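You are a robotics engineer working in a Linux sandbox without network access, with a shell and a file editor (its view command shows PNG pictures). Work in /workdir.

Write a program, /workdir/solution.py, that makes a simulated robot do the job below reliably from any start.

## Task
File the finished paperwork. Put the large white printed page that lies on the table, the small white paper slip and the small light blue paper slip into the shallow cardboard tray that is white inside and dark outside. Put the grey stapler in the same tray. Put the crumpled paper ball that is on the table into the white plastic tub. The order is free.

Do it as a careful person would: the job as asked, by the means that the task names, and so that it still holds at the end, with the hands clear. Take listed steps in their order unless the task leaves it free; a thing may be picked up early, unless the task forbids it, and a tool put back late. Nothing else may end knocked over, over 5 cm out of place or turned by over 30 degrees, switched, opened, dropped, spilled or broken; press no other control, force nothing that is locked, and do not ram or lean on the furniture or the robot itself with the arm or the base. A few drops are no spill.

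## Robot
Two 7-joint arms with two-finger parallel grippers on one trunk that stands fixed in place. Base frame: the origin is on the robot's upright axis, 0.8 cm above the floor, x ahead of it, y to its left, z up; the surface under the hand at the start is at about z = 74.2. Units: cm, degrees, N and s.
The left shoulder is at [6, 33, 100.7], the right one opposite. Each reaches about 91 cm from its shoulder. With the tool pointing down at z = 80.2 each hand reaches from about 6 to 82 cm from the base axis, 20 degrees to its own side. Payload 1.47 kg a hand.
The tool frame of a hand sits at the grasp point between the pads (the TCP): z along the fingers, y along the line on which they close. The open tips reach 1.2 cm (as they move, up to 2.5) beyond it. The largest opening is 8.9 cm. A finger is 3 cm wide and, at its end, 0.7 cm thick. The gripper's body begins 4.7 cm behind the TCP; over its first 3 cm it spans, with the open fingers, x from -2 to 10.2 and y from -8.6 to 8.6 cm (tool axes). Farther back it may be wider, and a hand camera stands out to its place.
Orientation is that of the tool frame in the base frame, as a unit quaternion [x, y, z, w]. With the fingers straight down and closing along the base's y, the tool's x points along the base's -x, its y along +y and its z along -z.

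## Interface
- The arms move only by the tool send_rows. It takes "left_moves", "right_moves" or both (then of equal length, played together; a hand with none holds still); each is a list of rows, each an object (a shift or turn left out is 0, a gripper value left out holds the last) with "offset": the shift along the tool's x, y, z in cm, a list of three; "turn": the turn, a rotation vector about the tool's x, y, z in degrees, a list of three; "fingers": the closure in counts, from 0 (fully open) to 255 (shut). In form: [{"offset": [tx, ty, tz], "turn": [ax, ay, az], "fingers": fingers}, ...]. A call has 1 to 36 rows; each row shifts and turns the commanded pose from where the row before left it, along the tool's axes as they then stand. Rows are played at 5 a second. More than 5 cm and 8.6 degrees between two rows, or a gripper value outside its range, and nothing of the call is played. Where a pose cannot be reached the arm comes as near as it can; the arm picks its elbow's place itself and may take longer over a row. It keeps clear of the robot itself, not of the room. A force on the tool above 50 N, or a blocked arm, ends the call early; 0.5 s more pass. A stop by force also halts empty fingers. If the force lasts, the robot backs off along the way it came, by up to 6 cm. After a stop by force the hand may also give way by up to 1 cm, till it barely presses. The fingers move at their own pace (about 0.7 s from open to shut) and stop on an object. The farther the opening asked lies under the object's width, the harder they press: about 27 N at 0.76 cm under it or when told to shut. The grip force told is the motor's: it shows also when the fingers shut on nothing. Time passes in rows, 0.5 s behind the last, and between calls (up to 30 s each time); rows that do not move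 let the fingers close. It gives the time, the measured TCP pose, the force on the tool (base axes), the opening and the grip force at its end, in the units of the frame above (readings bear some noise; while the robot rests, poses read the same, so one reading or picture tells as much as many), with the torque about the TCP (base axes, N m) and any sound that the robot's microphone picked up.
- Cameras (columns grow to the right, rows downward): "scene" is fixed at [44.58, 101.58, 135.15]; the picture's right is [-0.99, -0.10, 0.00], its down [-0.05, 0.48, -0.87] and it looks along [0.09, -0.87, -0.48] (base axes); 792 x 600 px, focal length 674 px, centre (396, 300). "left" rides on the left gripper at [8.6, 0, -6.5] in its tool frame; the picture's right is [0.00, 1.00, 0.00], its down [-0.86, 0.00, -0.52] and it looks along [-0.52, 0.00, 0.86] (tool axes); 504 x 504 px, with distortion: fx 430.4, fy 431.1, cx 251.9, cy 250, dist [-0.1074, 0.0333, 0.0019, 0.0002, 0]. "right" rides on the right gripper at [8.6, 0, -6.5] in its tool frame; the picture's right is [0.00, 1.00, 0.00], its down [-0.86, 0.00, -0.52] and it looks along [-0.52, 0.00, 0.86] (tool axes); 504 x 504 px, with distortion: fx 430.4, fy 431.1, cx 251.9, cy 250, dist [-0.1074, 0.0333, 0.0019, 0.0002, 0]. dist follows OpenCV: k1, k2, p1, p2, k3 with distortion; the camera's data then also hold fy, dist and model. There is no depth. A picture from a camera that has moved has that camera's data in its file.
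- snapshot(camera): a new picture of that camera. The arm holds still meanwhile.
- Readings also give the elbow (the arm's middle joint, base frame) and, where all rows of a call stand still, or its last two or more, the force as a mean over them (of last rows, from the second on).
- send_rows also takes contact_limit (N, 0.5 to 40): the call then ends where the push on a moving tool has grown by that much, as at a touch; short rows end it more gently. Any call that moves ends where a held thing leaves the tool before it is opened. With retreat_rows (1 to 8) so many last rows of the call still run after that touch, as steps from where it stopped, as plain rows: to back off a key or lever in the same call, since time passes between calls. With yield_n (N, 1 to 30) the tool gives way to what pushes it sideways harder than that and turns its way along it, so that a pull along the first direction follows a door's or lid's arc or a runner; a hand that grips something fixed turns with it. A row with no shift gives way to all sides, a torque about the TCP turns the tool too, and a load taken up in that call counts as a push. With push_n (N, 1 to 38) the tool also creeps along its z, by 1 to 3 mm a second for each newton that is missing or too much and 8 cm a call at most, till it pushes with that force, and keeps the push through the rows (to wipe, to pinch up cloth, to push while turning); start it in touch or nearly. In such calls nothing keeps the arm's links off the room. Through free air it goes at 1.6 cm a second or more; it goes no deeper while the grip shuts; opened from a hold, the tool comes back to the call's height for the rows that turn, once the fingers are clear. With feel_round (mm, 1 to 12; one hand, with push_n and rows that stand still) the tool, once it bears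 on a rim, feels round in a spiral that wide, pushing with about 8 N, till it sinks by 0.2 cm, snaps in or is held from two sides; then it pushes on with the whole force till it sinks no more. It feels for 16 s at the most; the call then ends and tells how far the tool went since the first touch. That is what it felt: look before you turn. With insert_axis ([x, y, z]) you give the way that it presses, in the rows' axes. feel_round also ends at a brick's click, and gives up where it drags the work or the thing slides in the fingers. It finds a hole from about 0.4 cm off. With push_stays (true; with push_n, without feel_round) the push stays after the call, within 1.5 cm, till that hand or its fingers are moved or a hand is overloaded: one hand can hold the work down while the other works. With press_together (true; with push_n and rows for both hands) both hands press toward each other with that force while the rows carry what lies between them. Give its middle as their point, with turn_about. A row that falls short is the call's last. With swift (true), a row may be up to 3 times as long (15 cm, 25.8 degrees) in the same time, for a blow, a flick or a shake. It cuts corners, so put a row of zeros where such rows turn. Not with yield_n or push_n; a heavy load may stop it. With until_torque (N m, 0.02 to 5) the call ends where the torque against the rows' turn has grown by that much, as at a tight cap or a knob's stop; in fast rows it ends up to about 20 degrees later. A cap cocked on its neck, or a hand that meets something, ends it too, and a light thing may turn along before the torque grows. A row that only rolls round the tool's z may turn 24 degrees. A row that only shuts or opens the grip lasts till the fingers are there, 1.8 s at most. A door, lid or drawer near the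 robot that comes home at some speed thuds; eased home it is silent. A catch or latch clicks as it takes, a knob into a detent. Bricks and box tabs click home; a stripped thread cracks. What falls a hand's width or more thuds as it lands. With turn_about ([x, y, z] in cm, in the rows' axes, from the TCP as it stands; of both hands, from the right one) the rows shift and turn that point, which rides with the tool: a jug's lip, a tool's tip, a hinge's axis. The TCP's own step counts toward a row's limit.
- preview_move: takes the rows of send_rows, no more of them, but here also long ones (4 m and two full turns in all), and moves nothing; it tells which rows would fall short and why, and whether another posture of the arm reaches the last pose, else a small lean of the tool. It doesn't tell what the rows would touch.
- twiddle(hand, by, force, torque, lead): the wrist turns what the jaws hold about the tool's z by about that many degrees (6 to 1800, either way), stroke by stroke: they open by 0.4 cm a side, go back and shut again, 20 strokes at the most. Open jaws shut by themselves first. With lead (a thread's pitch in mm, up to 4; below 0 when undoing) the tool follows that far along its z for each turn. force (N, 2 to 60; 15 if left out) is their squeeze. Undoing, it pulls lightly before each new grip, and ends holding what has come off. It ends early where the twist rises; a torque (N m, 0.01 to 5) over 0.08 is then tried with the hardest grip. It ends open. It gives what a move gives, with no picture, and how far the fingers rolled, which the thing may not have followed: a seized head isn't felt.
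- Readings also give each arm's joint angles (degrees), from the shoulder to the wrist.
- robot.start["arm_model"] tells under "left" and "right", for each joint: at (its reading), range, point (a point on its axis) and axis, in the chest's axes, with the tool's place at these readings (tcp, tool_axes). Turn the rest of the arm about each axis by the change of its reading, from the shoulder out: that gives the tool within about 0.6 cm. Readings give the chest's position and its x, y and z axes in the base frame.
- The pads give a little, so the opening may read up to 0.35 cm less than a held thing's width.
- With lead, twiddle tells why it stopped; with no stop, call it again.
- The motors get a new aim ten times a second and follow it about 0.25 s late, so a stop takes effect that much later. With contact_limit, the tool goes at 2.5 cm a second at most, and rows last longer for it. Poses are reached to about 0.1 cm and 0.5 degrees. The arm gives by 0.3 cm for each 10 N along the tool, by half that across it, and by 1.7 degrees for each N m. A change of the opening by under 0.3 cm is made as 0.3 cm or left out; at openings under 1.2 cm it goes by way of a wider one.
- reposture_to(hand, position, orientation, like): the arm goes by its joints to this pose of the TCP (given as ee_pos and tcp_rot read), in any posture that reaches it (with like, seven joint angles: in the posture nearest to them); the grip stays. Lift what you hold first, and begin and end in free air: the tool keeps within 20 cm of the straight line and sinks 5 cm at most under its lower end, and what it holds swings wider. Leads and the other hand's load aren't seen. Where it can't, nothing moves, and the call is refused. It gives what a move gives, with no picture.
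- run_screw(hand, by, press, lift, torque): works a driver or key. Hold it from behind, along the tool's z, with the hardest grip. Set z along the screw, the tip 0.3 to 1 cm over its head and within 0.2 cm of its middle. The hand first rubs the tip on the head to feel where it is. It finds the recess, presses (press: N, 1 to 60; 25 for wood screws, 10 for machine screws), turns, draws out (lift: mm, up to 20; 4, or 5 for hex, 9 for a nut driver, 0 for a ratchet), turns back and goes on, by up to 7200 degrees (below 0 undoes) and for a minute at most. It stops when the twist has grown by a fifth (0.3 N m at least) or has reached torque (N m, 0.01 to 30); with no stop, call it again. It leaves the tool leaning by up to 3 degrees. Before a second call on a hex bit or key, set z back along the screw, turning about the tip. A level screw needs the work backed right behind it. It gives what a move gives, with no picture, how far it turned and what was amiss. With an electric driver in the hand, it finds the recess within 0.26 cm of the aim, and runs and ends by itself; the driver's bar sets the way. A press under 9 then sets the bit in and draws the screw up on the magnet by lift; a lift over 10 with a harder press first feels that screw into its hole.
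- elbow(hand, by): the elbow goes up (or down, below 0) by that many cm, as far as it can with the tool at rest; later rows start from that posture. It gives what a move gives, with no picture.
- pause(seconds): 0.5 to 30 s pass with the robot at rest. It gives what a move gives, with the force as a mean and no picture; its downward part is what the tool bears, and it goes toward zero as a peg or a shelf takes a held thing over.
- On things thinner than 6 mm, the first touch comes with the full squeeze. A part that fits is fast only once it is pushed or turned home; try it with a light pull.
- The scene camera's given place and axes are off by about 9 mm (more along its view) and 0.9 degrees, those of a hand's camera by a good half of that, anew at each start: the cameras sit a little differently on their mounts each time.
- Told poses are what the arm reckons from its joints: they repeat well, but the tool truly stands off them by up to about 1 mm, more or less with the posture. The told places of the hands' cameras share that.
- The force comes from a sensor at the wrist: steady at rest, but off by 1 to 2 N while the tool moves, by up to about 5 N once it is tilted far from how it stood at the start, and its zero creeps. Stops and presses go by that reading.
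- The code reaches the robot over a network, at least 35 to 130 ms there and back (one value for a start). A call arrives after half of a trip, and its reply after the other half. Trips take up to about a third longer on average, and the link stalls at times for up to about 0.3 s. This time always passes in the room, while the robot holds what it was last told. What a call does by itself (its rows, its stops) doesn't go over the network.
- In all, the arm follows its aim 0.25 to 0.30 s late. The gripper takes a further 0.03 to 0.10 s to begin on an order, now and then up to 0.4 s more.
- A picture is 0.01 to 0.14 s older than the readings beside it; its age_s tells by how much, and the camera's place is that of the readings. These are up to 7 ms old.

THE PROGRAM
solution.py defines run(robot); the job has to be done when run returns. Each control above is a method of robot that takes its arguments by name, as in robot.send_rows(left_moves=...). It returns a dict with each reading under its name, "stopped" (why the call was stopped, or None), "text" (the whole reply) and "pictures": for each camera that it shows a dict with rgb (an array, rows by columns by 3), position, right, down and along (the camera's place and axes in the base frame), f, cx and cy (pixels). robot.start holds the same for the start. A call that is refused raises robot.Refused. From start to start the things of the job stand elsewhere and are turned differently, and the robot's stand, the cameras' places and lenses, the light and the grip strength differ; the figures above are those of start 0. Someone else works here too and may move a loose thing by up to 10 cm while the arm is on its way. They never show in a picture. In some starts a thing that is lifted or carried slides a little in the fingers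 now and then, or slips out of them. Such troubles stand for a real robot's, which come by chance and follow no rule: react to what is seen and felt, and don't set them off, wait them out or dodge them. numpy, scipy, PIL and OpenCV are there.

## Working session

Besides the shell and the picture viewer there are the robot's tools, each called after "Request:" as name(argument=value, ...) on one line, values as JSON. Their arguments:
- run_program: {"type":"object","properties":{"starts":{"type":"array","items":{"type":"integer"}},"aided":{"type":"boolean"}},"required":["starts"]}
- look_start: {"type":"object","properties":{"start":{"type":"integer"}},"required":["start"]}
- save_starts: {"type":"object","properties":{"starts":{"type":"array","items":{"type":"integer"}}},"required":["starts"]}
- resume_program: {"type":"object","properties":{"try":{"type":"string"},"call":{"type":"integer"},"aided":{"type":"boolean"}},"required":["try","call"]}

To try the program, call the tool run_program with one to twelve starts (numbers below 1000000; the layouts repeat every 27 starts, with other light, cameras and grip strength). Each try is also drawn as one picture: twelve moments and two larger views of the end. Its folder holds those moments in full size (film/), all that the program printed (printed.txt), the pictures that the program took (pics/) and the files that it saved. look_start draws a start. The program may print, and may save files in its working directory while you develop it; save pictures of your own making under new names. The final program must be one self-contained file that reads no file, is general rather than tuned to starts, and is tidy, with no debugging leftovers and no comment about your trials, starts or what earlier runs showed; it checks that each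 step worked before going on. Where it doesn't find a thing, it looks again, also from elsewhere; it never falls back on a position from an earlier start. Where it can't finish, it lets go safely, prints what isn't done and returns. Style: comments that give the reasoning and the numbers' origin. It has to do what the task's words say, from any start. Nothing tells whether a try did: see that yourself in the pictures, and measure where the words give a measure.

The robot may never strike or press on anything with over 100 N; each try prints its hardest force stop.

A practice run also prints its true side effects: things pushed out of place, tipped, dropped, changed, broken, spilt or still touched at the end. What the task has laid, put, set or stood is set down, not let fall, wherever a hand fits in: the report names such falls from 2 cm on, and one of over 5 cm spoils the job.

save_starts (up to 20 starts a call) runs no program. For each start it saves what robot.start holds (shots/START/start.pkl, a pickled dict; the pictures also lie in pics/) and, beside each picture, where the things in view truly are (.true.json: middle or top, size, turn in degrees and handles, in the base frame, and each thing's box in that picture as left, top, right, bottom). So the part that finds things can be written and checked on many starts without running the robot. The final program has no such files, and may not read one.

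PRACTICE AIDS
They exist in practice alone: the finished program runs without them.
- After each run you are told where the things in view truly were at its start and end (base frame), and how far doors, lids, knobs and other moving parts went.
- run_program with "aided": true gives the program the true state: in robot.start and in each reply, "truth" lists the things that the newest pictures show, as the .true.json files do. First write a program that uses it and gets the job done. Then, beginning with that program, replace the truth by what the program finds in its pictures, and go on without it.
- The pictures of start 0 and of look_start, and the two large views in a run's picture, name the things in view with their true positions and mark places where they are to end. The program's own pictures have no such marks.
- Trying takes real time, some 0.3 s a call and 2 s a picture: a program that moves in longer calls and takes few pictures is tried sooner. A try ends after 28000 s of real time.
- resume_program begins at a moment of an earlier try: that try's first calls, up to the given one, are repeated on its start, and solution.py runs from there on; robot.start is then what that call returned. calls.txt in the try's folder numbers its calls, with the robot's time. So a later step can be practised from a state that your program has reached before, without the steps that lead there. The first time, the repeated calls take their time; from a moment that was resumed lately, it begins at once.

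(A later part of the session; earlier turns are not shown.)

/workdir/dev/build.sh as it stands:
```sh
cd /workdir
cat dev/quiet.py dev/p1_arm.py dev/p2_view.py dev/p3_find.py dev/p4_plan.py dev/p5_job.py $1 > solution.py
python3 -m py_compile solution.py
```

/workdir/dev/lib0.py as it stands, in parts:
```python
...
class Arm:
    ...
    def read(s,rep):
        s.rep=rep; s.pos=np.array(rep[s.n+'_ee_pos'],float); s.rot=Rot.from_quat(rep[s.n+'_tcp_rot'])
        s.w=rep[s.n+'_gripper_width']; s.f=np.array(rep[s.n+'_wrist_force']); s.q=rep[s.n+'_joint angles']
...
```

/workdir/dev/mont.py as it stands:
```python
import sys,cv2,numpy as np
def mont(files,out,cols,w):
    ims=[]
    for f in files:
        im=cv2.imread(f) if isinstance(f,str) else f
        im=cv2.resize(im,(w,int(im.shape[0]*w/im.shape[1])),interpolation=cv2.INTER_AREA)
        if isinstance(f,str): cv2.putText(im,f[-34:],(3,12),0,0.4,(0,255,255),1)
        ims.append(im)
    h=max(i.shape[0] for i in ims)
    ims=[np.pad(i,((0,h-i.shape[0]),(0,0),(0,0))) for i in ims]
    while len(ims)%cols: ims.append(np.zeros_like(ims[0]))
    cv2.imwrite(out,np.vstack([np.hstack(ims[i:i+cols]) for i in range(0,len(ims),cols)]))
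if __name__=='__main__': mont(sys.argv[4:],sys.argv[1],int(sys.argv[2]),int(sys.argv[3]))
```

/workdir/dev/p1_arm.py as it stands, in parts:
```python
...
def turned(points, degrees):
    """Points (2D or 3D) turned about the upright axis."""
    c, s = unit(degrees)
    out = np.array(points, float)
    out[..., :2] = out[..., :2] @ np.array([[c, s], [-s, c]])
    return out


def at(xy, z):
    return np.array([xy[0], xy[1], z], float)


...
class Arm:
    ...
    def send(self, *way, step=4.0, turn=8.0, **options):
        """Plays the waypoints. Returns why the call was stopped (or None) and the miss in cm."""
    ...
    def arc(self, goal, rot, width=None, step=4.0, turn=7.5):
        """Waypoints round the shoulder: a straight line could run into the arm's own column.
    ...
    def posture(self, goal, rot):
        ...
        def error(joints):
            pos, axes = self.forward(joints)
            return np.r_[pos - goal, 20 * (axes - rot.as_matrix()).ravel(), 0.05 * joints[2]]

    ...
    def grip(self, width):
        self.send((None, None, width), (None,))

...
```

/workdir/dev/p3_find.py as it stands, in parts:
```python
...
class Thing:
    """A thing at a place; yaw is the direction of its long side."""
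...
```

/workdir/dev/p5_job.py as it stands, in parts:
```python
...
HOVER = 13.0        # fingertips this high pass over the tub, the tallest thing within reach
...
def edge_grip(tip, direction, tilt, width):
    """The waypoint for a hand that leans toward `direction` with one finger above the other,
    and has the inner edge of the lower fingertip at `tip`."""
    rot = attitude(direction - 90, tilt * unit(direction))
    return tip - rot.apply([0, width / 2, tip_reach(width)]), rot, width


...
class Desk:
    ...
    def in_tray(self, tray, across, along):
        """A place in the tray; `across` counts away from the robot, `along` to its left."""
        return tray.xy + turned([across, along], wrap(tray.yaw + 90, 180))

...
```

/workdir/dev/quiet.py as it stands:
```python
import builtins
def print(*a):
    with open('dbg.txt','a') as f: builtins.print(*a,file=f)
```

```bash
cd /workdir && sed -i 's/0.05 \* joints\[2\]/joints[2]/' dev/p1_arm.py && sh dev/build.sh; export OMP_NUM_THREADS=1; (python3 dev/fake.py $(seq 0 13) > /tmp/f0 & python3 dev/fake.py $(seq 14 26) > /tmp/f1; wait); cat /tmp/f0 /tmp/f1 | cut -c1-150 | tr '\n' ';'
```

```text
   HARD right scoop 777 [ 18. -57.  78.] [-97.  58.  -7.] None;   HARD right file_page 791 [ 17. -56.  76.] [-97.  58.  -7.] None;   HARD right scoop 777 [ 18. -57.  78.] [-97.  58.  -7.] None;   HARD right file_slip 811 [ 17. -56.  76.] [-97.  58.  -7.] None;   HARD right scoop 777 [ 18. -57.  78.] [-97.  58.  -7.] None;   HARD right file_slip 811 [ 17. -56.  76.] [-97.  58.  -7.] None;0 114 1281 4;1 112 1256 4;   HARD right file_page 799 [ 59. -30.  80.] [-95.  22.  -2.] [  1.  19.   0. 133. -21.   6. 117.];   HARD right file_page 801 [ 59. -30.  80.] [-95.  22.  -2.] [  1.  19.   0. 133. -21.   6. 117.];2 111 1152 4;3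 114 1264 4;4 112 1264 4;   HARD right scoop 775 [ 15. -56.  80.] [-98.  57.  -8.] None;   HARD right file_page 791 [ 18. -56.  77.] [-98.  57.  -8.] None;   HARD right scoop 775 [ 16. -56.  80.] [-98.  57.  -8.] None;   HARD right file_slip 811 [ 18. -56.  77.] [-98.  57.  -8.] None;   HARD right scoop 775 [ 16. -56.  80.] [-98.  57.  -8.] None;   HARD right file_slip 811 [ 18. -56.  77.] [-98.  57.  -8.] None;5 110 1112 4;6 114 1296 4;7 112 1258 4;   HARD right carry 641 [ 68.  -6. 104.] [-84.   2.   0.] None;8 114 1314 4;9 114 1284 4;10 114 1287 4;11 112 1235 4;12 114 1284 4;   HARD right scoop 775 [ 20. -56.  80.] [-96.  58.  -6.] None;   HARD right scoop 777 [ 24. -57.  78.] [-96.  58.  -6.] None;   HARD right file_page 791 [ 22. -57.  76.] [-96.  58.  -6.] None;   HARD right scoop 775 [ 20. -56.  80.] [-96.  58.  -6.] None;   HARD right scoop 777 [ 24. -57.  78.] [-96.  58.  -6.] None;   HARD right file_slip 811 [ 22. -57.  76.] [-96.  58.  -6.] None;   HARD right scoop 775 [ 20. -56.  80.] [-96.  58.  -6.] None;   HARD right scoop 777 [ 24. -57.  78.] [-96.  58.  -6.] None;   HARD right file_slip 811 [ 22. -57.  76.] [-96.  58.  -6.] None;13 114 1286 3;14 114 1330 4;   HARD right file_page 799 [ 54. -24.  80.] [-97.  22.  -3.] [  7.  14.  -0. 139. -43.   8. 145.];   HARD right file_page 801 [ 54. -24.  80.] [-97.  22.  -3.] [  7.  14.  -0. 139. -43.   8. 145.];15 113 1220 4;16 115 1323 4;   HARD right scoop 775 [ 18. -56.  80.] [-95.  58.  -5.] None;   HARD right file_page 791 [ 20. -57.  77.] [-95.  58.  -5.] None;   HARD right scoop 775 [ 18. -56.  80.] [-95.  58.  -5.] None;   HARD right file_slip 811 [ 20. -57.  77.] [-95.  58.  -5.] None;   HARD right scoop 775 [ 18. -56.  80.] [-95.  58.  -5.] None;   HARD right file_slip 811 [ 20. -57.  77.] [-95.  58.  -5.]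 None;17 114 1253 4;   HARD right file_page 799 [ 55. -23.  80.] [-86.  22.   2.] [  9.  14.  -0. 139. -21.   5. 116.];   HARD right file_page 801 [ 55. -23.  80.] [-86.  22.   2.] [  9.  14.  -0. 139. -21.   5. 116.];18 113 1206 4;19 115 1302 4;20 113 1255 4;21 113 1244 4;22 114 1266 4;   HARD right file_page 799 [ 60. -36.  81.] [-94.  22.  -2.] [ -3.  18.   0. 132.  -2.   8.  92.];   HARD right file_page 801 [ 60. -36.  81.] [-94.  22.  -2.] [ -3.  18.   0. 132.  -2.   8.  92.];23 105 1113 4;24 115 1307 4;   HARD right file_page 791 [ 18. -57.  78.] [-94.  58.  -4.] None;   HARD right file_slip 811 [ 18. -57.  78.] [-94.  58.  -4.] None;   HARD right file_slip 811 [ 18. -57.  78.] [-94.  58.  -4.] None;25 106 1108 4;26 113 1255 4;
```

Request:
run_program(starts=[6,8,23])

```text
start 6: the program ran to its end; ended at 365 s after 157 calls; force stops 0; side effects: none; picture: runs/010_start6/film.png
truly, at the start (base frame, cm): first printed page middle [40.2, -15.2, 74.8], its own corners [[49.5, 3.5, 74.8], [27.9, 1.6, 74.8], [31.0, -33.9, 75.2], [52.6, -32.0, 75.0]], 100% lying open; cardboard tray top [72.5, -8.9, 75.1], turned -174.0 degrees; loose job slip middle [41.6, 11.1, 74.9], its own corners [[36.6, 7.0, 74.8], [47.1, 7.7, 74.8], [46.6, 15.1, 74.8], [36.2, 14.4, 74.8]], 100% lying open; loose order slip middle [66.9, 19.6, 74.9], its own corners [[62.6, 24.4, 74.8], [63.9, 14.0, 74.8], [71.2, 14.8, 74.8], [70.0, 25.3, 74.8]], 100% lying open; stapler middle [53.6, -40.0, 75.6], turned -84.0 degrees; paper ball middle [49.7, 9.7, 76.8], turned -150.0 degrees; white tub middle [40.8, 30.6, 79.8], turned -13.0 degrees; stapler arm middle [53.5, -40.0, 78.8], turned to -0.0 degrees (shut 0.0, open 5.0); staple carrier middle [53.5,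 -40.0, 77.6], turned to -0.0 degrees (shut 0.0, open 10.0); cardboard tray middle [72.7, -8.0, 77.3], turned -174.0 degrees
truly, at the end (base frame, cm): first printed page middle [68.4, -6.1, 79.2], its own corners [[77.4, 10.1, 75.0], [58.4, 5.7, 83.9], [56.1, -15.5, 84.4], [72.5, -23.4, 75.3]], 71% lying open; cardboard tray top [72.4, -9.0, 75.1], turned -174.0 degrees; loose job slip middle [74.8, -3.2, 77.7], its own corners [[76.2, -8.7, 75.7], [80.0, -0.1, 79.5], [73.2, 0.5, 82.3], [69.9, -5.7, 77.7]], 79% lying open; loose order slip middle [72.8, -11.6, 76.0], its own corners [[68.5, -7.0, 76.4], [69.9, -17.3, 75.3], [77.2, -16.3, 75.3], [75.8, -6.0, 76.7]], 100% lying open; stapler middle [72.6, -21.0, 76.0], turned -84.0 degrees; white tub middle [41.0, 31.4, 79.8], turned -13.0 degrees; stapler arm middle [72.5, -21.0, 79.2], turned to -0.0 degrees (shut 0.0, open 5.0); staple carrier middle [72.6, -21.0, 78.0], turned to -0.0 degrees (shut 0.0, open 10.0); cardboard tray middle [72.5, -8.1, 77.3], turned -174.0 degrees; staple magazine middle [70.9, -21.2, 77.6], slid to -0.0 (shut 0.0, open 6.0); rubber stamp middle [52.9, 54.4, 78.7], turned -94.0 degrees
truly, parts that move: stapler arm turns from 0 (shut) to 5 (open) degrees: -0 at the start, -0 to -0 on the way, -0 at the end; staple carrier turns from 0 (shut) to 10 (open) degrees: -0 at the start, -0 to -0 on the way, -0 at the end; staple magazine slides from 0 (shut) to 60 (open) mm: 0 at the start, 0 to 0 on the way, -0 at the end; punch lever turns from 0 (shut) to 17 (open) degrees: -0 at the start, -0 to -0 on the way, -0 at the end; ink pad lid turns from 0 (shut) to 178 (open) degrees: 178 at the start, 178 to 178 on the way, 178 at the end

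start 8: the program crashed; ended at 101 s after 52 calls; force stops 0; side effects: none; picture: runs/010_start8/film.png
truly, at the start (base frame, cm): first printed page middle [41.9, -13.2, 75.7], its own corners [[51.0, 5.6, 75.7], [29.5, 3.5, 75.7], [32.8, -31.9, 76.1], [54.3, -29.9, 75.9]], 100% lying open; cardboard tray top [74.1, -6.6, 76.0], turned -174.0 degrees; loose job slip middle [43.1, 13.1, 75.8], its own corners [[38.1, 9.0, 75.7], [48.6, 9.8, 75.7], [48.0, 17.2, 75.7], [37.6, 16.4, 75.7]], 100% lying open; loose order slip middle [68.3, 21.9, 75.8], its own corners [[64.0, 26.6, 75.7], [65.3, 16.2, 75.7], [72.6, 17.1, 75.7], [71.3, 27.5, 75.7]], 100% lying open; stapler middle [55.4, -37.9, 76.5], turned -84.0 degrees; paper ball middle [52.7, 12.0, 77.7], turned 58.0 degrees; white tub middle [34.9, 44.1, 80.7], turned 4.0 degrees
truly, at the end (base frame, cm): first printed page middle [41.9, -13.2, 75.7], its own corners [[51.0, 5.6, 75.7], [29.5, 3.5, 75.7], [32.8, -31.9, 76.1], [54.3, -29.9, 75.9]], 100% lying open; cardboard tray top [74.1, -6.6, 76.0], turned -174.0 degrees; loose job slip middle [43.1, 13.1, 75.8], its own corners [[38.1, 9.0, 75.7], [48.6, 9.8, 75.7], [48.0, 17.2, 75.7], [37.6, 16.4, 75.7]], 100% lying open; loose order slip middle [68.3, 21.9, 75.8], its own corners [[64.0, 26.6, 75.7], [65.3, 16.2, 75.7], [72.6, 17.1, 75.7], [71.3, 27.5, 75.7]], 100% lying open; stapler middle [55.4, -37.9, 76.5], turned -84.0 degrees; paper ball middle [52.7, 12.0, 77.7], turned 58.0 degrees; white tub middle [34.9, 44.1, 80.7], turned 4.0 degrees; cardboard tray middle [74.3, -5.8, 78.2], turned -174.0 degrees; marker pen middle [84.6, 19.6, 76.6], turned -159.0 degrees; eraser middle [79.4, 31.1, 76.3], turned -84.0 degrees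; slip pad middle [67.0, 47.9, 76.1], turned -79.0 degrees; stapler arm middle [55.3, -37.9, 79.7], turned to -0.0 degrees (shut 0.0, open 5.0); punch lever middle [88.0, 36.0, 81.2], turned to -0.0 degrees (shut 0.0, open 17.0); staple magazine middle [53.7, -38.0, 78.1], slid to 0.0 (shut 0.0, open 6.0); staple carrier middle [55.4, -37.9, 78.5], turned to -0.0 degrees (shut 0.0, open 10.0)
truly, parts that move: stapler arm turns from 0 (shut) to 5 (open) degrees: -0 at the start, -0 to -0 on the way, -0 at the end; staple carrier turns from 0 (shut) to 10 (open) degrees: -0 at the start, -0 to -0 on the way, -0 at the end; staple magazine slides from 0 (shut) to 60 (open) mm: 0 at the start, 0 to 0 on the way, 0 at the end; punch lever turns from 0 (shut) to 17 (open) degrees: -0 at the start, -0 to -0 on the way, -0 at the end
Traceback (most recent call last):
  File "solution.py", line 843, in run
    Desk(robot).work()
    ~~~~~~~~~~~~~~~~^^
  File "solution.py", line 836, in work
    thing, box = steps[name]()
                 ~~~~~~~~~~~^^
  File "solution.py", line 671, in bin_ball
    self.pick(ball, HOVER)
    ~~~~~~~~~^^^^^^^^^^^^^
  File "solution.py", line 633, in pick
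    arm, (pos, rot, width) = self.hover(thing, self.plan_grip)
                             ~~~~~~~~~~^^^^^^^^^^^^^^^^^^^^^^^
  File "solution.py", line 611, in hover
    raise Trouble(f"the {thing.name} is no longer under the hand")
<run_path>.Trouble: the ball is no longer under the hand

start 23: the program crashed; ended at 188 s after 93 calls; force stops 0; side effects: none; picture: runs/010_start23/film.png
truly, at the start (base frame, cm): first printed page middle [35.1, -38.2, 75.9], its own corners [[47.3, -21.4, 75.9], [25.8, -19.6, 75.9], [22.9, -55.0, 76.3], [44.4, -56.8, 76.1]], 100% lying open; cardboard tray top [68.0, -37.5, 76.2], turned 176.0 degrees; loose job slip middle [40.9, -12.5, 76.0], its own corners [[35.3, -15.7, 75.9], [45.7, -16.8, 75.9], [46.5, -9.4, 75.9], [36.1, -8.3, 75.9]], 100% lying open; loose order slip middle [67.3, -8.4, 76.0], its own corners [[63.8, -3.0, 75.9], [63.3, -13.4, 75.9], [70.7, -13.8, 75.9], [71.2, -3.3, 75.9]], 100% lying open; stapler middle [44.0, -64.9, 76.7], turned -94.0 degrees; paper ball middle [68.4, 0.2, 77.9], turned 86.0 degrees; white tub middle [48.2, 8.5, 80.9], turned 34.0 degrees
truly, at the end (base frame, cm): first printed page middle [64.9, -35.5, 80.6], its own corners [[83.1, -29.3, 80.2], [64.3, -19.4, 78.2], [52.4, -32.1, 85.6], [61.8, -50.4, 87.0]], 70% lying open; cardboard tray top [67.3, -37.4, 76.2], turned 177.0 degrees; loose job slip middle [21.8, -57.1, 75.9], its own corners [[16.3, -60.5, 75.6], [26.7, -61.2, 75.9], [27.2, -53.8, 75.9], [16.8, -53.1, 75.6]], 100% lying open; loose order slip middle [67.3, -8.4, 76.0], its own corners [[63.8, -3.0, 75.9], [63.3, -13.4, 75.9], [70.7, -13.8, 75.9], [71.2, -3.3, 75.9]], 100% lying open; stapler middle [44.0, -64.9, 76.7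], turned -94.0 degrees; paper ball middle [48.0, 8.7, 78.2], turned -122.0 degrees; white tub middle [48.2, 8.5, 80.9], turned 34.0 degrees; stapler arm middle [43.9, -64.9, 79.9], turned to -0.0 degrees (shut 0.0, open 5.0); staple carrier middle [44.0, -64.9, 78.7], turned to -0.0 degrees (shut 0.0, open 10.0)
truly, parts that move: stapler arm turns from 0 (shut) to 5 (open) degrees: -0 at the start, -0 to -0 on the way, -0 at the end; staple carrier turns from 0 (shut) to 10 (open) degrees: -0 at the start, -0 to -0 on the way, -0 at the end; ink pad lid turns from 0 (shut) to 178 (open) degrees: 178 at the start, 178 to 178 on the way, 178 at the end; punch lever turns from 0 (shut) to 17 (open) degrees: -0 at the start, -0 to -0 on the way, -0 at the end
Traceback (most recent call last):
  File "solution.py", line 843, in run
    Desk(robot).work()
    ~~~~~~~~~~~~~~~~^^
  File "solution.py", line 836, in work
    thing, box = steps[name]()
                 ~~~~~~~~~~~^^
  File "solution.py", line 811, in file_slip
    self.slide_out(slip)
    ~~~~~~~~~~~~~~^^^^^^
  File "solution.py", line 762, in slide_out
    raise Trouble(f"the {paper.name} did not follow the fingers")
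<run_path>.Trouble: the slip did not follow the fingers
```

```bash
cd /workdir; cat > dev/log.sh <<'E'
# usage: log.sh run from to
sed -n "$2,$3p" /workdir/runs/$1/dbg.txt | sed -E 's/\. / /g; s/\.\]/]/g; s/ +/ /g; s/\[ /[/g; s/left /L /; s/right /R /; s/\[[^]]*\] ([^[]*)$/ \1/' | cut -c1-${4:-170}
E
sh dev/log.sh 010_start6 12 75
```

```text
 L 30.9 [47.91 14.42 114.76] [-90 -0 -31] 8.88 [-0.2 -0.1 -0.3] [20 -10 -9 105 29 81 -83]  
 L 33.8 [52.86 20.43 114.82] [-15 30 -8] 8.88 [-0.5 -0.4 0 ] [5 -22 8 120 5 50 -4]  
table 74.87261469856598 [30.24884221 -57 ] 5.710593137499632 {'left': array([0.14084953, -0.61137149, 0.4444898 , 0.14382132, 0.13012715,
 -0.18582263]), 'right': array([0.52737209, 0.14713547, 0.07722267, -0.07701977, -0.32940462,
 0.03739425])} 16 0.03918559241428566 (np.float32(65.93089), np.float32(39.346214))
survey tray [72.8 -7.3] 95 0.58; tub [40.8 30.7] 167 1.00; page [40.3 -15.2] 95 0.90; slip [66.9 19.8] 97 1.00; slip [41.6 11.1] 4 0.99; stapler [53.6 -40 ] 11 1.00; ball
===== ball
 L 40.4 [35.47 31.07 117.32] [-3 25 -2] 8.88 [0 -0.2 -0.4] [2 -53 1 132 2 75 -1]  
 seen tub  166.9 1.0
 L 43.1 [45.25 12.4 95.33] [-28 22 -11] 8.88 [-0.4 -0.1 0.1] [15 -19 13 148 8 26 -6]  
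 seen ball  -0.0 0.73
 L 44.8 [49.86 10.18 91.03] [-58 8 -13] 8.88 [-0.8 0.1 -0.3] [19 1 6 130 14 37 -43]  
 seen ball  0.0 0.66
 L 46.3 [49.69 9.92 84.43] [-57 8 -13] 8.0 [-0.4 0.2 -0.1] [20 8 7 133 16 27 -45]  
 L 49.5 [49.9 9.91 78.08] [-57 8 -13] 8.0 [-0.3 0 0 ] [18 18 9 134 19 17 -48]  
 L 50.9 [49.92 9.94 78.32] [-57 8 -13] 3.81 [-2 1.1 4.6] [18 18 9 134 19 17 -48]  
 L 53.3 [49.88 9.99 90.78] [-57 8 -13] 3.68 [0 0 -0.4] [18 1 7 130 13 37 -42]  
 L 59.5 [40.75 30.28 90.78] [77 5 24] 3.68 [0 0.2 -0.2] [-2 -18 19 147 -23 54 107]  
 L 66.6 [40.72 30.16 79.01] [77 5 23] 3.68 [-0.1 -0.1 -0.2] [-6 1 21 151 -43 37 128]  stopped in row 31 (left hand): the force on the tool changed by as much as was asked
 L 67.8 [40.74 30.15 79.02] [77 5 24] 5.31 [-0.1 0 -0.2] [-6 1 21 151 -43 37 128]  
 L 70.0 [40.64 30.31 90.93] [77 5 24] 5.31 [-0.2 0.2 -0.4] [-2 -19 19 148 -22 54 106]  
 L 73.0 [35.46 31.01 117.46] [-4 25 -2] 8.88 [-0.1 -0.1 -0.5] [25 -54 -10 132 -14 77 14]  
 seen tub  167.1 1.0
===== page
 L 74.9 [37.97 48.01 117.99] [25 -0 0] 8.88 [-0.2 -0.2 -0.4] [17 -24 -30 101 -12 100 13]  
 L 76.5 [38.01 47.99 117.95] [25 -0 0] 8.88 [-0.2 0.2 -0.3] [-26 -20 0 102 0 98 -0]  
 R 78.9 [35.85 -17.6 117.49] [27 22 11] 8.88 [0.3 -0.3 0 ] [-1 -48 15 128 18 74 -16]  
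 seen page  95.1 1.0
 way [[40.3, -15.1, 0.0], [36.4, -18.9, 0.6], [33.7, -22.5, 0.6], [34.1, -26.5, 0.6], [34.5, -30.4, 0.6], [34.9, -34.4, 0.6], [35.3, -38.4, 0.6], [35.7, -42.4, 0.6], [36.
 R 81.5 [45.31 -14.58 89.94] [6 -0 -0] 8.88 [0 0.1 -0.1] [-13 -2 38 131 2 51 18]  
 R 83.0 [45.32 -14.57 89.99] [6 0 0] 8.88 [0.1 0.1 0.1] [7 -2 18 131 1 51 19]  
 R 84.6 [45.34 -14.65 79.98] [6 0 0] 6.0 [0 -0.1 0.2] [8 10 17 136 -5 34 23]  
 R 86.4 [45.3 -14.66 77.47] [6 0 0] 6.0 [-0.3 0 0 ] [9 14 16 136 -8 30 25]  
 R 88.0 [45.37 -14.64 77.03] [6 0 0] 6.0 [-1.5 -0.5 5.4] [9 15 16 136 -8 29 25]  
 sink 0.05738530143402443
 R 95.8 [41.75 -49.83 77.03] [7 0 -0] 6.05 [-0.5 1.2 5.1] [-20 9 -5 145 2 26 -33]  
 R 97.6 [42.36 -55.83 77.05] [7 0 -0] 6.0 [-0.3 1.1 4.3] [-25 14 -7 138 3 29 -41]  
 R 99.0 [42.28 -55.84 89.94] [7 0 -0] 6.0 [-0.4 0 0.4] [-24 -3 -8 132 -1 51 -38]  
 R 100.9 [33.23 -53.29 111.41] [-37 20 -15] 8.88 [-0.3 0 0.6] [-34 -47 -2 140 -2 62 2]  
 seen page  96.3 1.0
 R 105.5 [68.06 -9.37 117.61] [21 23 9] 8.88 [0.3 0.3 0.2] [5 23 23 63 -11 71 5]  
 seen tray  95.1 0.67
 R 111.3 [25.03 -57.73 89.88] [-84 58 6] 4.99 [-0.2 0.4 0.3] [-54 -26 -34 164 57 56 -42]  
 R 112.7 [24.8 -57.7 90.19] [-84 58 6] 4.99 [-0.2 0.2 0.2] [-86 -22 -3 163 65 67 -47]  
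 R 114.1 [24.78 -57.75 80.14] [-84 58 6] 4.99 [-0.3 0.5 0.1] [-82 2 -4 161 78 60 -70]  
 R 117.9 [29.01 -57.28 79.06] [-84 58 6] 4.99 [0 0.4 0.1] [-76 6 0 160 88 57 -72]  
 R 120.0 [27.48 -57.55 76.97] [-84 58 6] 0.16 [-0.2 0.4 0 ] [-78 11 -2 158 88 58 -77]  
 R 125.0 [44.13 -55.75 102.45] [-84 0 -0] 0.16 [-0.1 0.2 0.1] [-81 -10 47 115 8 72 47]  
 R 131.1 [66.73 -8.38 103.07] [-85 2 0] 0.16 [-0.1 0.6 -0.3] [2 47 47 48 -34 94 120]  
 R 137.7 [64.18 -8.56 80.23] [-85 22 2] 0.16 [-0.6 0.4 3.2] [-12 40 39 105 -60 32 150]  
 R 138.9 [64.23 -8.67 80.15] [-85 22 2] 2.43 [0.5 0.3 2.8] [-11 40 39 105 -61 32 151]  
 R 141.1 [61.41 -8.94 84.36] [-85 22 2] 2.43 [0.1 0.3 0.2] [-16 32 44 112 -54 33 148]  
 R 142.4 [59.67 -9.12 92.94] [-85 15 1] 2.43 [0 0.3 0.3] [-24 25 56 107 -35 49 133]  
===== slip
 R 146.9 [38.36 6.96 95.51] [51 16 20] 8.88 [0 0.1 0.2] [-43 35 100 130 -56 42 39]  
 R 149.7 [38.32 7.04 95.43] [51 16 19] 8.88 [0.1 0.3 0 ] [46 -5 5 134 1 26 -1]  
 seen slip  3.9 1.0
 way [[41.7, 11.2, 0.0], [37.9, 7.1, 1.8], [34.3, 2.7, 1.8], [31.7, -1.6, 1.8], [32.1, -5.6, 1.8], [32.5, -9.5, 1.8], [32.9, -13.5, 1.8], [33.3, -17.5, 1.8], [33.7, -21.5
 R 155.0 [41.7 11.2 90.37] [-65 -0 -0] 8.88 [0 0 0.1] [56 22 -5 99 2 59 114]  
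 seen slip  3.9 0.99
 R 156.4 [41.91 11.11 80.42] [-65 0 0] 3.01 [0 0.2 0.4] [55 30 -4 104 3 45 113]  
 R 158.2 [41.66 11.09 77.8 ] [-65 0 0] 3.01 [-0.1 0.1 0.2] [55 33 -4 105 3 42 113]  
 R 159.8 [41.78 11.17 77.43] [-65 0 0] 3.01 [-0.8 -0.7 4.7] [55 33 -4 105 4 42 113]  
 sink 0.05738530143402443
```

View /workdir/runs/010_start6/film.png

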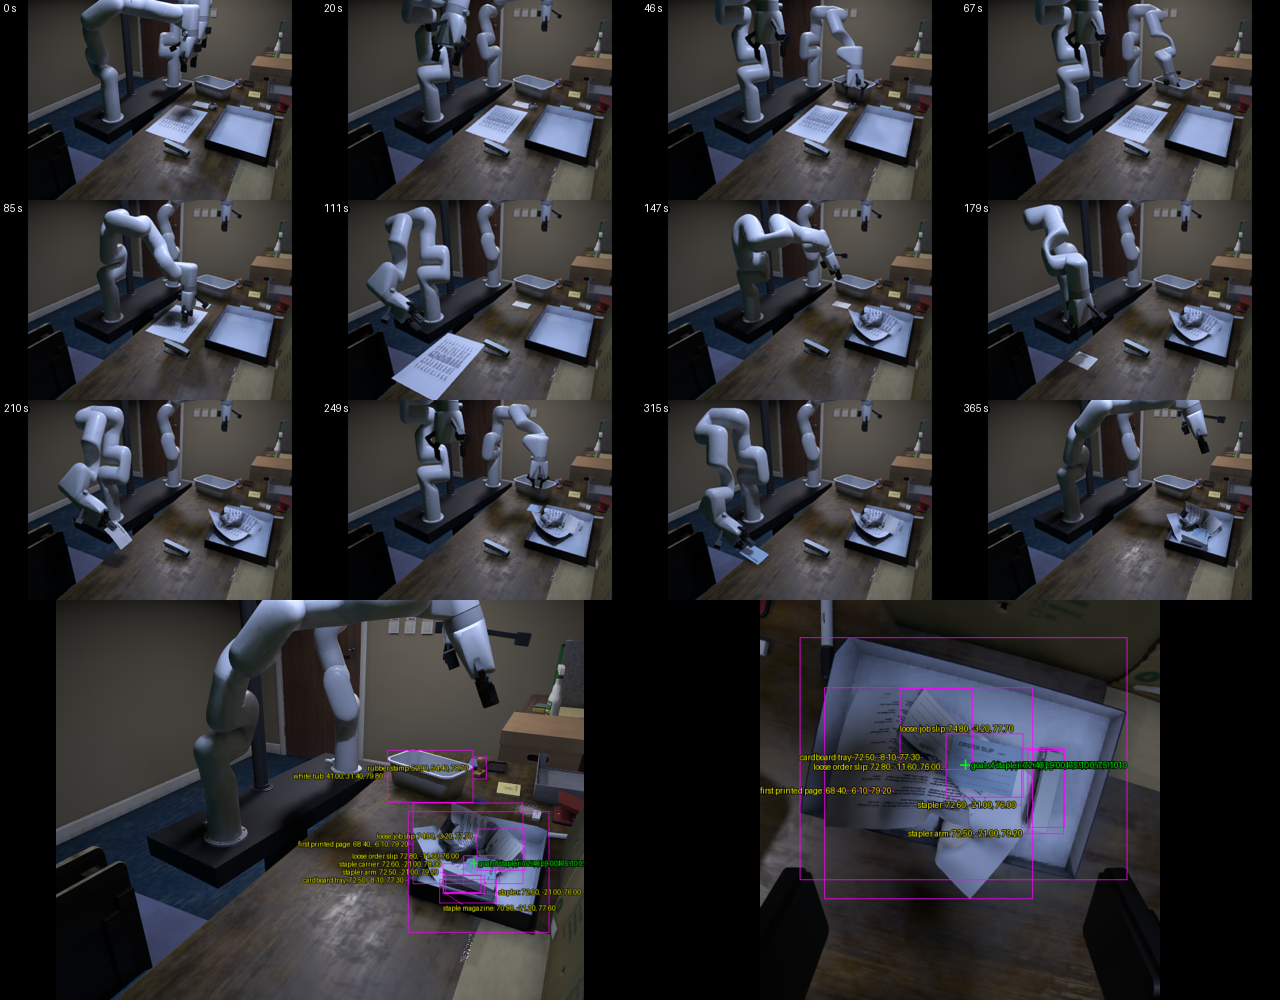

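```bash
cd /workdir && sed -n 58,72p runs/010_start6/calls.txt | cut -c1-150; cat > dev/x1.py <<'E'
def tr(rep,name,key='centre'):
    for t in rep.get('truth',[]):
        if t['name']==name and key in t: return t
def run(robot):
    d=Desk(robot); d.table=74.87; d.station=np.array([30.25,-57]); d.inward=5.7; arm=d.arm=d.right
    tray=Thing('tray',(72.8,-8.0),95.1)
    def show():
        t=tr(robot.snapshot(camera='scene'),'first printed page')
        if t: print('      ',t['centre'],t['own_corners'],t['top_z'],t['lies_open'])
    def tip(inward,height,width,tilt=58): return edge_grip(at(d.station+turned([inward,0],d.inward),d.table+height),d.inward,tilt,width)
    show()
    for p in [(4, 10, 0, 30), (12, 17, 0, 5), (14, 25, 0, 0)]: arm.send(tip(*p),step=1.5,turn=4); show()
    def tip(across,height,tilt,width=0): return edge_grip(at(d.in_tray(tray,across,0),d.table+.3+height),5.1,tilt,width)
    hang=18.4; middle=7.6
    arm.send(*arm.arc(*tip(-6,hang+7,2)[:2],step=2.5,turn=5)); show()
    for p in [(-3, hang + 0.5, 4), (-9, hang - 2, 8), (-9.5,14,10),(-10, 12, 12), (-9.3,9.5,15),(-middle - 1, 7, 18),(-middle, 2.5, 22)]:
        arm.send(tip(*p),step=1,turn=3); show()
E
sh dev/build.sh dev/x1.py
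```

```text
58 131.1 s send_rows
59 137.7 s send_rows
60 138.9 s send_rows
61 141.1 s send_rows
62 142.4 s send_rows
63 146.9 s send_rows
64 149.7 s reposture_to
65 149.8 s snapshot
66 155.0 s send_rows
67 155.0 s snapshot
68 156.4 s send_rows
69 158.2 s send_rows
70 159.8 s send_rows
71 167.6 s send_rows
72 174.4 s send_rows
```

Request:
resume_program(try="010_start6", call=56, aided=true)

```text
start 6: the program ran to its end; ended at 145 s after 23 calls; force stops 0; side effects: sheet is still touched; picture: runs/011_start6/film.png
truly, at the start (base frame, cm): first printed page middle [40.2, -15.2, 74.8], its own corners [[49.5, 3.5, 74.8], [27.9, 1.6, 74.8], [31.0, -33.9, 75.2], [52.6, -32.0, 75.0]], 100% lying open; cardboard tray top [72.5, -8.9, 75.1], turned -174.0 degrees; loose job slip middle [41.6, 11.1, 74.9], its own corners [[36.6, 7.0, 74.8], [47.1, 7.7, 74.8], [46.6, 15.1, 74.8], [36.2, 14.4, 74.8]], 100% lying open; loose order slip middle [66.9, 19.6, 74.9], its own corners [[62.6, 24.4, 74.8], [63.9, 14.0, 74.8], [71.2, 14.8, 74.8], [70.0, 25.3, 74.8]], 100% lying open; stapler middle [53.6, -40.0, 75.6], turned -84.0 degrees; paper ball middle [49.7, 9.7, 76.8], turned -150.0 degrees; white tub middle [40.8, 30.6, 79.8], turned -13.0 degrees; stapler arm middle [53.5, -40.0, 78.8], turned to -0.0 degrees (shut 0.0, open 5.0); staple carrier middle [53.5, -40.0, 77.6], turned to -0.0 degrees (shut 0.0, open 10.0); cardboard tray middle [72.7, -8.0, 77.3], turned -174.0 degrees
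truly, at the end (base frame, cm): first printed page middle [66.5, -3.3, 80.0], its own corners [[74.3, 11.2, 78.6], [56.5, 5.3, 78.5], [57.4, -12.8, 86.1], [75.9, -6.1, 88.3]], 43% lying open; cardboard tray top [72.5, -8.9, 75.2], turned -174.0 degrees; loose job slip middle [41.6, 11.1, 74.9], its own corners [[36.6, 7.0, 74.8], [47.1, 7.7, 74.8], [46.6, 15.1, 74.8], [36.2, 14.4, 74.8]], 100% lying open; loose order slip middle [66.9, 19.6, 74.9], its own corners [[62.6, 24.4, 74.8], [63.9, 14.0, 74.8], [71.2, 14.8, 74.8], [70.0, 25.3, 74.8]], 100% lying open; stapler middle [53.6, -40.0, 75.6], turned -84.0 degrees; paper ball middle [41.0, 30.9, 77.1], turned -8.0 degrees; white tub middle [41.0, 31.4, 79.8], turned -13.0 degrees; cardboard tray middle [72.7, -8.1, 77.3], turned -174.0 degrees; marker pen middle [83.2, 17.2, 75.7], turned -159.0 degrees; stapler arm middle [53.5, -40.0, 78.8], turned to -0.0 degrees (shut 0.0, open 5.0); staple carrier middle [53.5, -40.0, 77.6], turned to -0.0 degrees (shut 0.0, open 10.0); pen pot middle [95.4, 15.9, 79.7], turned -174.0 degrees; eraser middle [78.1, 28.8, 75.4], turned -84.0 degrees; rubber stamp middle [52.9, 54.4, 78.7], turned -94.0 degrees
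truly, parts that move: stapler arm turns from 0 (shut) to 5 (open) degrees: -0 at the start, -0 to -0 on the way, -0 at the end; staple carrier turns from 0 (shut) to 10 (open) degrees: -0 at the start, -0 to -0 on the way, -0 at the end; punch lever turns from 0 (shut) to 17 (open) degrees: -0 at the start, -0 to -0 on the way, -0 at the end; ink pad lid turns from 0 (shut) to 178 (open) degrees: 178 at the start, 178 to 178 on the way, 178 at the end
```

```bash
cd /workdir && grep -v -e right -e left runs/011_start6/dbg.txt; python3 - <<'E'
import sys,glob,cv2; sys.path.insert(0,'dev')
from mont import mont
f=sorted(glob.glob('runs/011_start6/pics/*scene.png'))[-12:]
mont([cv2.imread(x)[20:560,120:792] for x in f],'dev/m0.jpg',4,420)
E
grep "first printed" runs/007_start22/printed.txt | sed -n 3,12p | cut -c26-
```

```text
       [37.2, -56.4, 75.1] [[45.9, -37.6, 74.8], [24.6, -40.0, 76.6], [28.6, -75.2, 76.7], [49.8, -72.9, 75.0]] 77.3 1.0
       [39.4, -56.0, 79.7] [[46.7, -37.3, 74.8], [30.0, -39.1, 87.2], [34.1, -74.4, 87.2], [50.4, -72.7, 74.8]] 87.6 0.8
       [44.1, -55.5, 84.6] [[46.3, -37.2, 74.8], [39.7, -38.2, 95.2], [43.5, -73.5, 94.8], [50.6, -72.6, 74.9]] 95.2 0.35
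       [43.9, -55.5, 92.1] [[41.5, -37.9, 81.4], [40.5, -38.1, 102.9], [45.3, -73.2, 102.9], [45.8, -73.1, 81.3]] 103.0 0.07
       [66.3, -8.6, 92.8] [[63.8, 8.9, 82.0], [62.0, 8.6, 103.5], [66.8, -26.3, 103.5], [67.8, -26.2, 81.9]] 103.7 0.1
       [68.9, -8.2, 86.2] [[66.7, 9.1, 75.4], [63.7, 8.5, 96.8], [68.3, -25.9, 96.8], [69.5, -25.7, 75.3]] 97.1 0.13
       [65.0, -8.3, 84.4] [[69.3, 9.5, 75.0], [60.5, 8.6, 94.7], [59.0, -25.9, 93.2], [69.1, -25.8, 75.3]] 94.7 0.42
       [65.2, -7.8, 82.6] [[72.8, 9.8, 75.0], [58.5, 8.3, 91.1], [55.5, -24.3, 89.4], [70.1, -25.6, 75.3]] 92.2 0.58
       [65.2, -7.5, 81.4] [[74.5, 9.7, 75.0], [57.6, 8.2, 88.3], [53.3, -22.7, 86.9], [70.4, -25.5, 75.3]] 90.2 0.67
       [66.6, -7.4, 79.9] [[77.0, 9.5, 75.0], [57.9, 7.8, 84.9], [54.2, -21.5, 85.3], [72.0, -25.5, 75.4]] 87.7 0.75
       [67.6, -6.9, 78.6] [[78.6, 9.7, 75.0], [58.3, 7.8, 81.9], [56.7, -19.6, 85.4], [73.0, -25.2, 75.4]] 85.4 0.78
       [66.5, -3.3, 80.0] [[74.4, 11.1, 78.5], [56.5, 5.3, 78.5], [57.4, -12.8, 86.1], [75.9, -6.1, 88.3]] 88.3 0.43
 [28.3, -57.1, 75.5] [[39.8, -39.8, 75.2], [18.3, -38.9, 76.7], [16.9, -74.4, 77.1], [38.3, -75.4, 75.4]] 77.5 1.0
 [30.4, -57.3, 79.8] [[40.5, -39.9, 75.2], [23.5, -39.1, 87.0], [22.5, -74.7, 87.5], [38.8, -75.5, 75.2]] 87.6 0.79
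 [34.6, -57.5, 92.1] [[34.3, -40.1, 80.8], [33.1, -39.6, 102.4], [33.5, -74.9, 103.4], [33.9, -75.5, 81.8]] 103.4 0.07
 [70.8, -19.7, 92.4] [[71.7, -2.2, 81.1], [71.6, -1.7, 102.7], [71.3, -37.2, 103.6], [70.6, -37.8, 82.1]] 103.6 0.04
 [70.9, -19.8, 86.3] [[71.8, -2.2, 75.4], [69.6, -1.8, 96.7], [72.6, -37.2, 97.5], [73.2, -37.6, 76.0]] 97.5 0.09
 [68.0, -19.5, 84.8] [[72.7, -2.0, 75.4], [67.8, -1.5, 95.0], [67.9, -37.1, 95.5], [71.2, -37.6, 75.7]] 95.5 0.29
 [68.8, -19.7, 82.0] [[77.1, -2.2, 75.4], [63.7, -1.7, 90.6], [63.9, -37.2, 91.7], [76.3, -37.8, 75.7]] 91.7 0.62
 [69.1, -19.6, 78.8] [[79.4, -2.2, 75.4], [62.1, -1.4, 85.4], [61.3, -37.0, 86.3], [78.0, -37.8, 75.8]] 86.3 0.82
 [70.3, -19.5, 76.5] [[81.4, -2.0, 75.4], [60.9, -1.4, 79.7], [60.3, -36.9, 80.9], [80.4, -37.6, 75.9]] 80.9 0.96
 [70.3, -19.5, 76.6] [[81.4, -2.0, 75.4], [61.0, -1.5, 80.1], [60.2, -37.0, 80.5], [80.4, -37.6, 75.9]] 81.0 0.96
```

View /workdir/dev/m0.jpg

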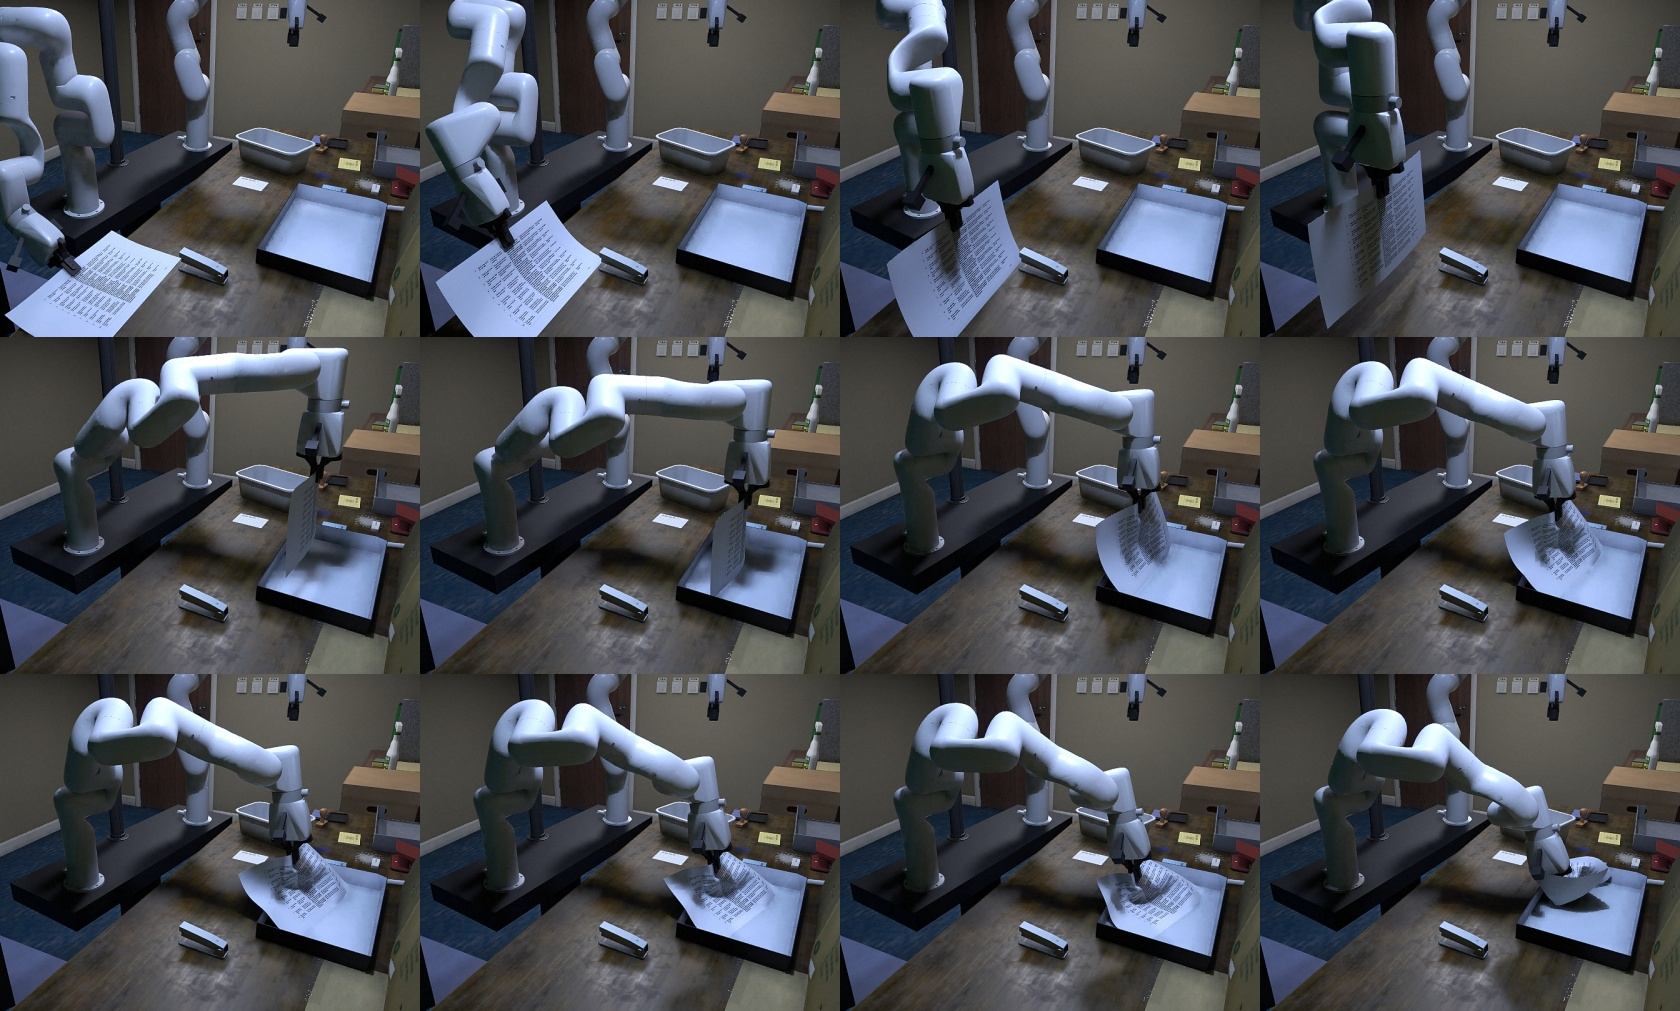

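```bash
cd /workdir && python3 - <<'E'
s=open('dev/x1.py').read()
s=s[:s.index("    show()\n")]+'''    arm.send(*[tip(*p) for p in [(4, 10, 0, 30), (12, 17, 0, 5), (14, 25, 0, 0)]],step=1.5,turn=4)
    def tip(across,height,tilt,width=0): return edge_grip(at(d.in_tray(tray,across,0),d.table+.3+height),5.1,tilt,width)
    hang=18.8; middle=7.8
    arm.send(*arm.arc(*tip(-8,hang+7,0)[:2],step=2.5,turn=5)); show()
    for p in [(-8.5, hang + 1.5, 0), (-13.5, hang + 1, 0), (-17.5,18,10),(-21.5, 15, 20), (-23,11.8,25),(-20, 10, 25),(-16, 9, 25),(-11,7,25),(-middle, 2.5, 22)]:
        arm.send(tip(*p),step=1,turn=3); show()
    arm.grip(2.5)
    arm.send(tip(-middle - 4, 6.5, 22, 2.5), step=0.7); show()
    arm.send(tip(-middle - 6, HOVER + 2, 15, 2.5)); show()
'''
s=s.replace("(72.8,-8.0),95.1","(72.5,-8.9),95.6")
open('dev/x1.py','w').write(s)
E
sh dev/build.sh dev/x1.py; tail -n 6 runs/010_start8/dbg.txt | cut -c1-100; tail -n 4 runs/010_start23/dbg.txt | cut -c1-100; ls runs/010_start6/film; python3 dev/mont.py dev/m1.jpg 4 420 $(ls runs/010_start8/pics/*.png | tail -2) $(ls runs/010_start23/pics/*.png | tail -1) $(ls runs/010_start6/film/* | sed -n 4p)
```

```text
   seen ball [52.83 12.34] -0.0 0.74
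   right 96.0 [ 37.9  -48.04 117.99] [-25.   0.   0.] 8.88 [ 0.3 -0.2  0.4] [ 10. -23. -25. 101. -10
   right 97.5 [ 38.03 -48.01 118.01] [-25.  -0.  -0.] 8.88 [ 0.1 -0.2  0.1] [-26. -20.   0. 101.   0
   left 101.2 [52.58 12.55 91.49] [-24.  14.  -6.] 8.88 [ 0.1 -0.5 -0.3] [ 20.   2.   3. 129.  -0.  
   seen ball [52.28 11.89] -0.0 0.6
   seen ball [41.52 14.01] 0.0 0.41
   right 186.6 [ 23.39 -57.31  78.5 ] [-4.  0. -0.] 3.0 [1.5 0.3 3.3] [-46. -10. -10. 164.  -4.  26.
   right 188.0 [ 23.32 -57.31  91.38] [-4.  0. -0.] 2.96 [ 0.3 -0.4 -0.3] [-46. -31.  -9. 154.  -5. 
   seen slip [ 21.9  -57.26] 176.0 0.59
   seen slip [ 11.78 -57.  ] 176.0 0.52
00_0s.png
01_20s.png
02_46s.png
03_67s.png
04_85s.png
05_111s.png
06_147s.png
07_179s.png
08_210s.png
09_249s.png
10_315s.png
11_365s.png
```

Request:
resume_program(try="010_start6", call=56, aided=true)

```text
start 6: the program ran to its end; ended at 153 s after 26 calls; force stops 0; side effects: none; picture: runs/012_start6/film.png
truly, at the start (base frame, cm): first printed page middle [40.2, -15.2, 74.8], its own corners [[49.5, 3.5, 74.8], [27.9, 1.6, 74.8], [31.0, -33.9, 75.2], [52.6, -32.0, 75.0]], 100% lying open; cardboard tray top [72.5, -8.9, 75.1], turned -174.0 degrees; loose job slip middle [41.6, 11.1, 74.9], its own corners [[36.6, 7.0, 74.8], [47.1, 7.7, 74.8], [46.6, 15.1, 74.8], [36.2, 14.4, 74.8]], 100% lying open; loose order slip middle [66.9, 19.6, 74.9], its own corners [[62.6, 24.4, 74.8], [63.9, 14.0, 74.8], [71.2, 14.8, 74.8], [70.0, 25.3, 74.8]], 100% lying open; stapler middle [53.6, -40.0, 75.6], turned -84.0 degrees; paper ball middle [49.7, 9.7, 76.8], turned -150.0 degrees; white tub middle [40.8, 30.6, 79.8], turned -13.0 degrees; stapler arm middle [53.5, -40.0, 78.8],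 turned to -0.0 degrees (shut 0.0, open 5.0); staple carrier middle [53.5, -40.0, 77.6], turned to -0.0 degrees (shut 0.0, open 10.0); cardboard tray middle [72.7, -8.0, 77.3], turned -174.0 degrees
truly, at the end (base frame, cm): first printed page middle [72.5, -9.0, 75.2], its own corners [[81.5, 9.8, 75.0], [60.0, 7.7, 75.0], [63.4, -27.7, 75.6], [84.9, -25.7, 75.5]], 100% lying open; cardboard tray top [72.5, -8.9, 75.1], turned -174.0 degrees; loose job slip middle [41.6, 11.1, 74.9], its own corners [[36.6, 7.0, 74.8], [47.1, 7.7, 74.8], [46.6, 15.1, 74.8], [36.2, 14.4, 74.8]], 100% lying open; loose order slip middle [66.9, 19.6, 74.9], its own corners [[62.6, 24.4, 74.8], [63.9, 14.0, 74.8], [71.2, 14.8, 74.8], [70.0, 25.3, 74.8]], 100% lying open; stapler middle [53.6, -40.0, 75.6], turned -84.0 degrees; paper ball middle [41.0, 30.9, 77.1], turned -8.0 degrees; white tub middle [41.0, 31.4, 79.8], turned -13.0 degrees; cardboard tray middle [72.7, -8.0, 77.3], turned -174.0 degrees; stapler arm middle [53.5, -40.0, 78.8], turned to -0.0 degrees (shut 0.0, open 5.0); staple carrier middle [53.5, -40.0, 77.6], turned to -0.0 degrees (shut 0.0, open 10.0); marker pen middle [83.2, 17.2, 75.7], turned -159.0 degrees; rubber stamp middle [52.9, 54.4, 78.7], turned -94.0 degrees
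truly, parts that move: stapler arm turns from 0 (shut) to 5 (open) degrees: -0 at the start, -0 to -0 on the way, -0 at the end; staple carrier turns from 0 (shut) to 10 (open) degrees: -0 at the start, -0 to -0 on the way, -0 at the end; staple magazine slides from 0 (shut) to 60 (open) mm: 0 at the start, 0 to 0 on the way, 0 at the end
```

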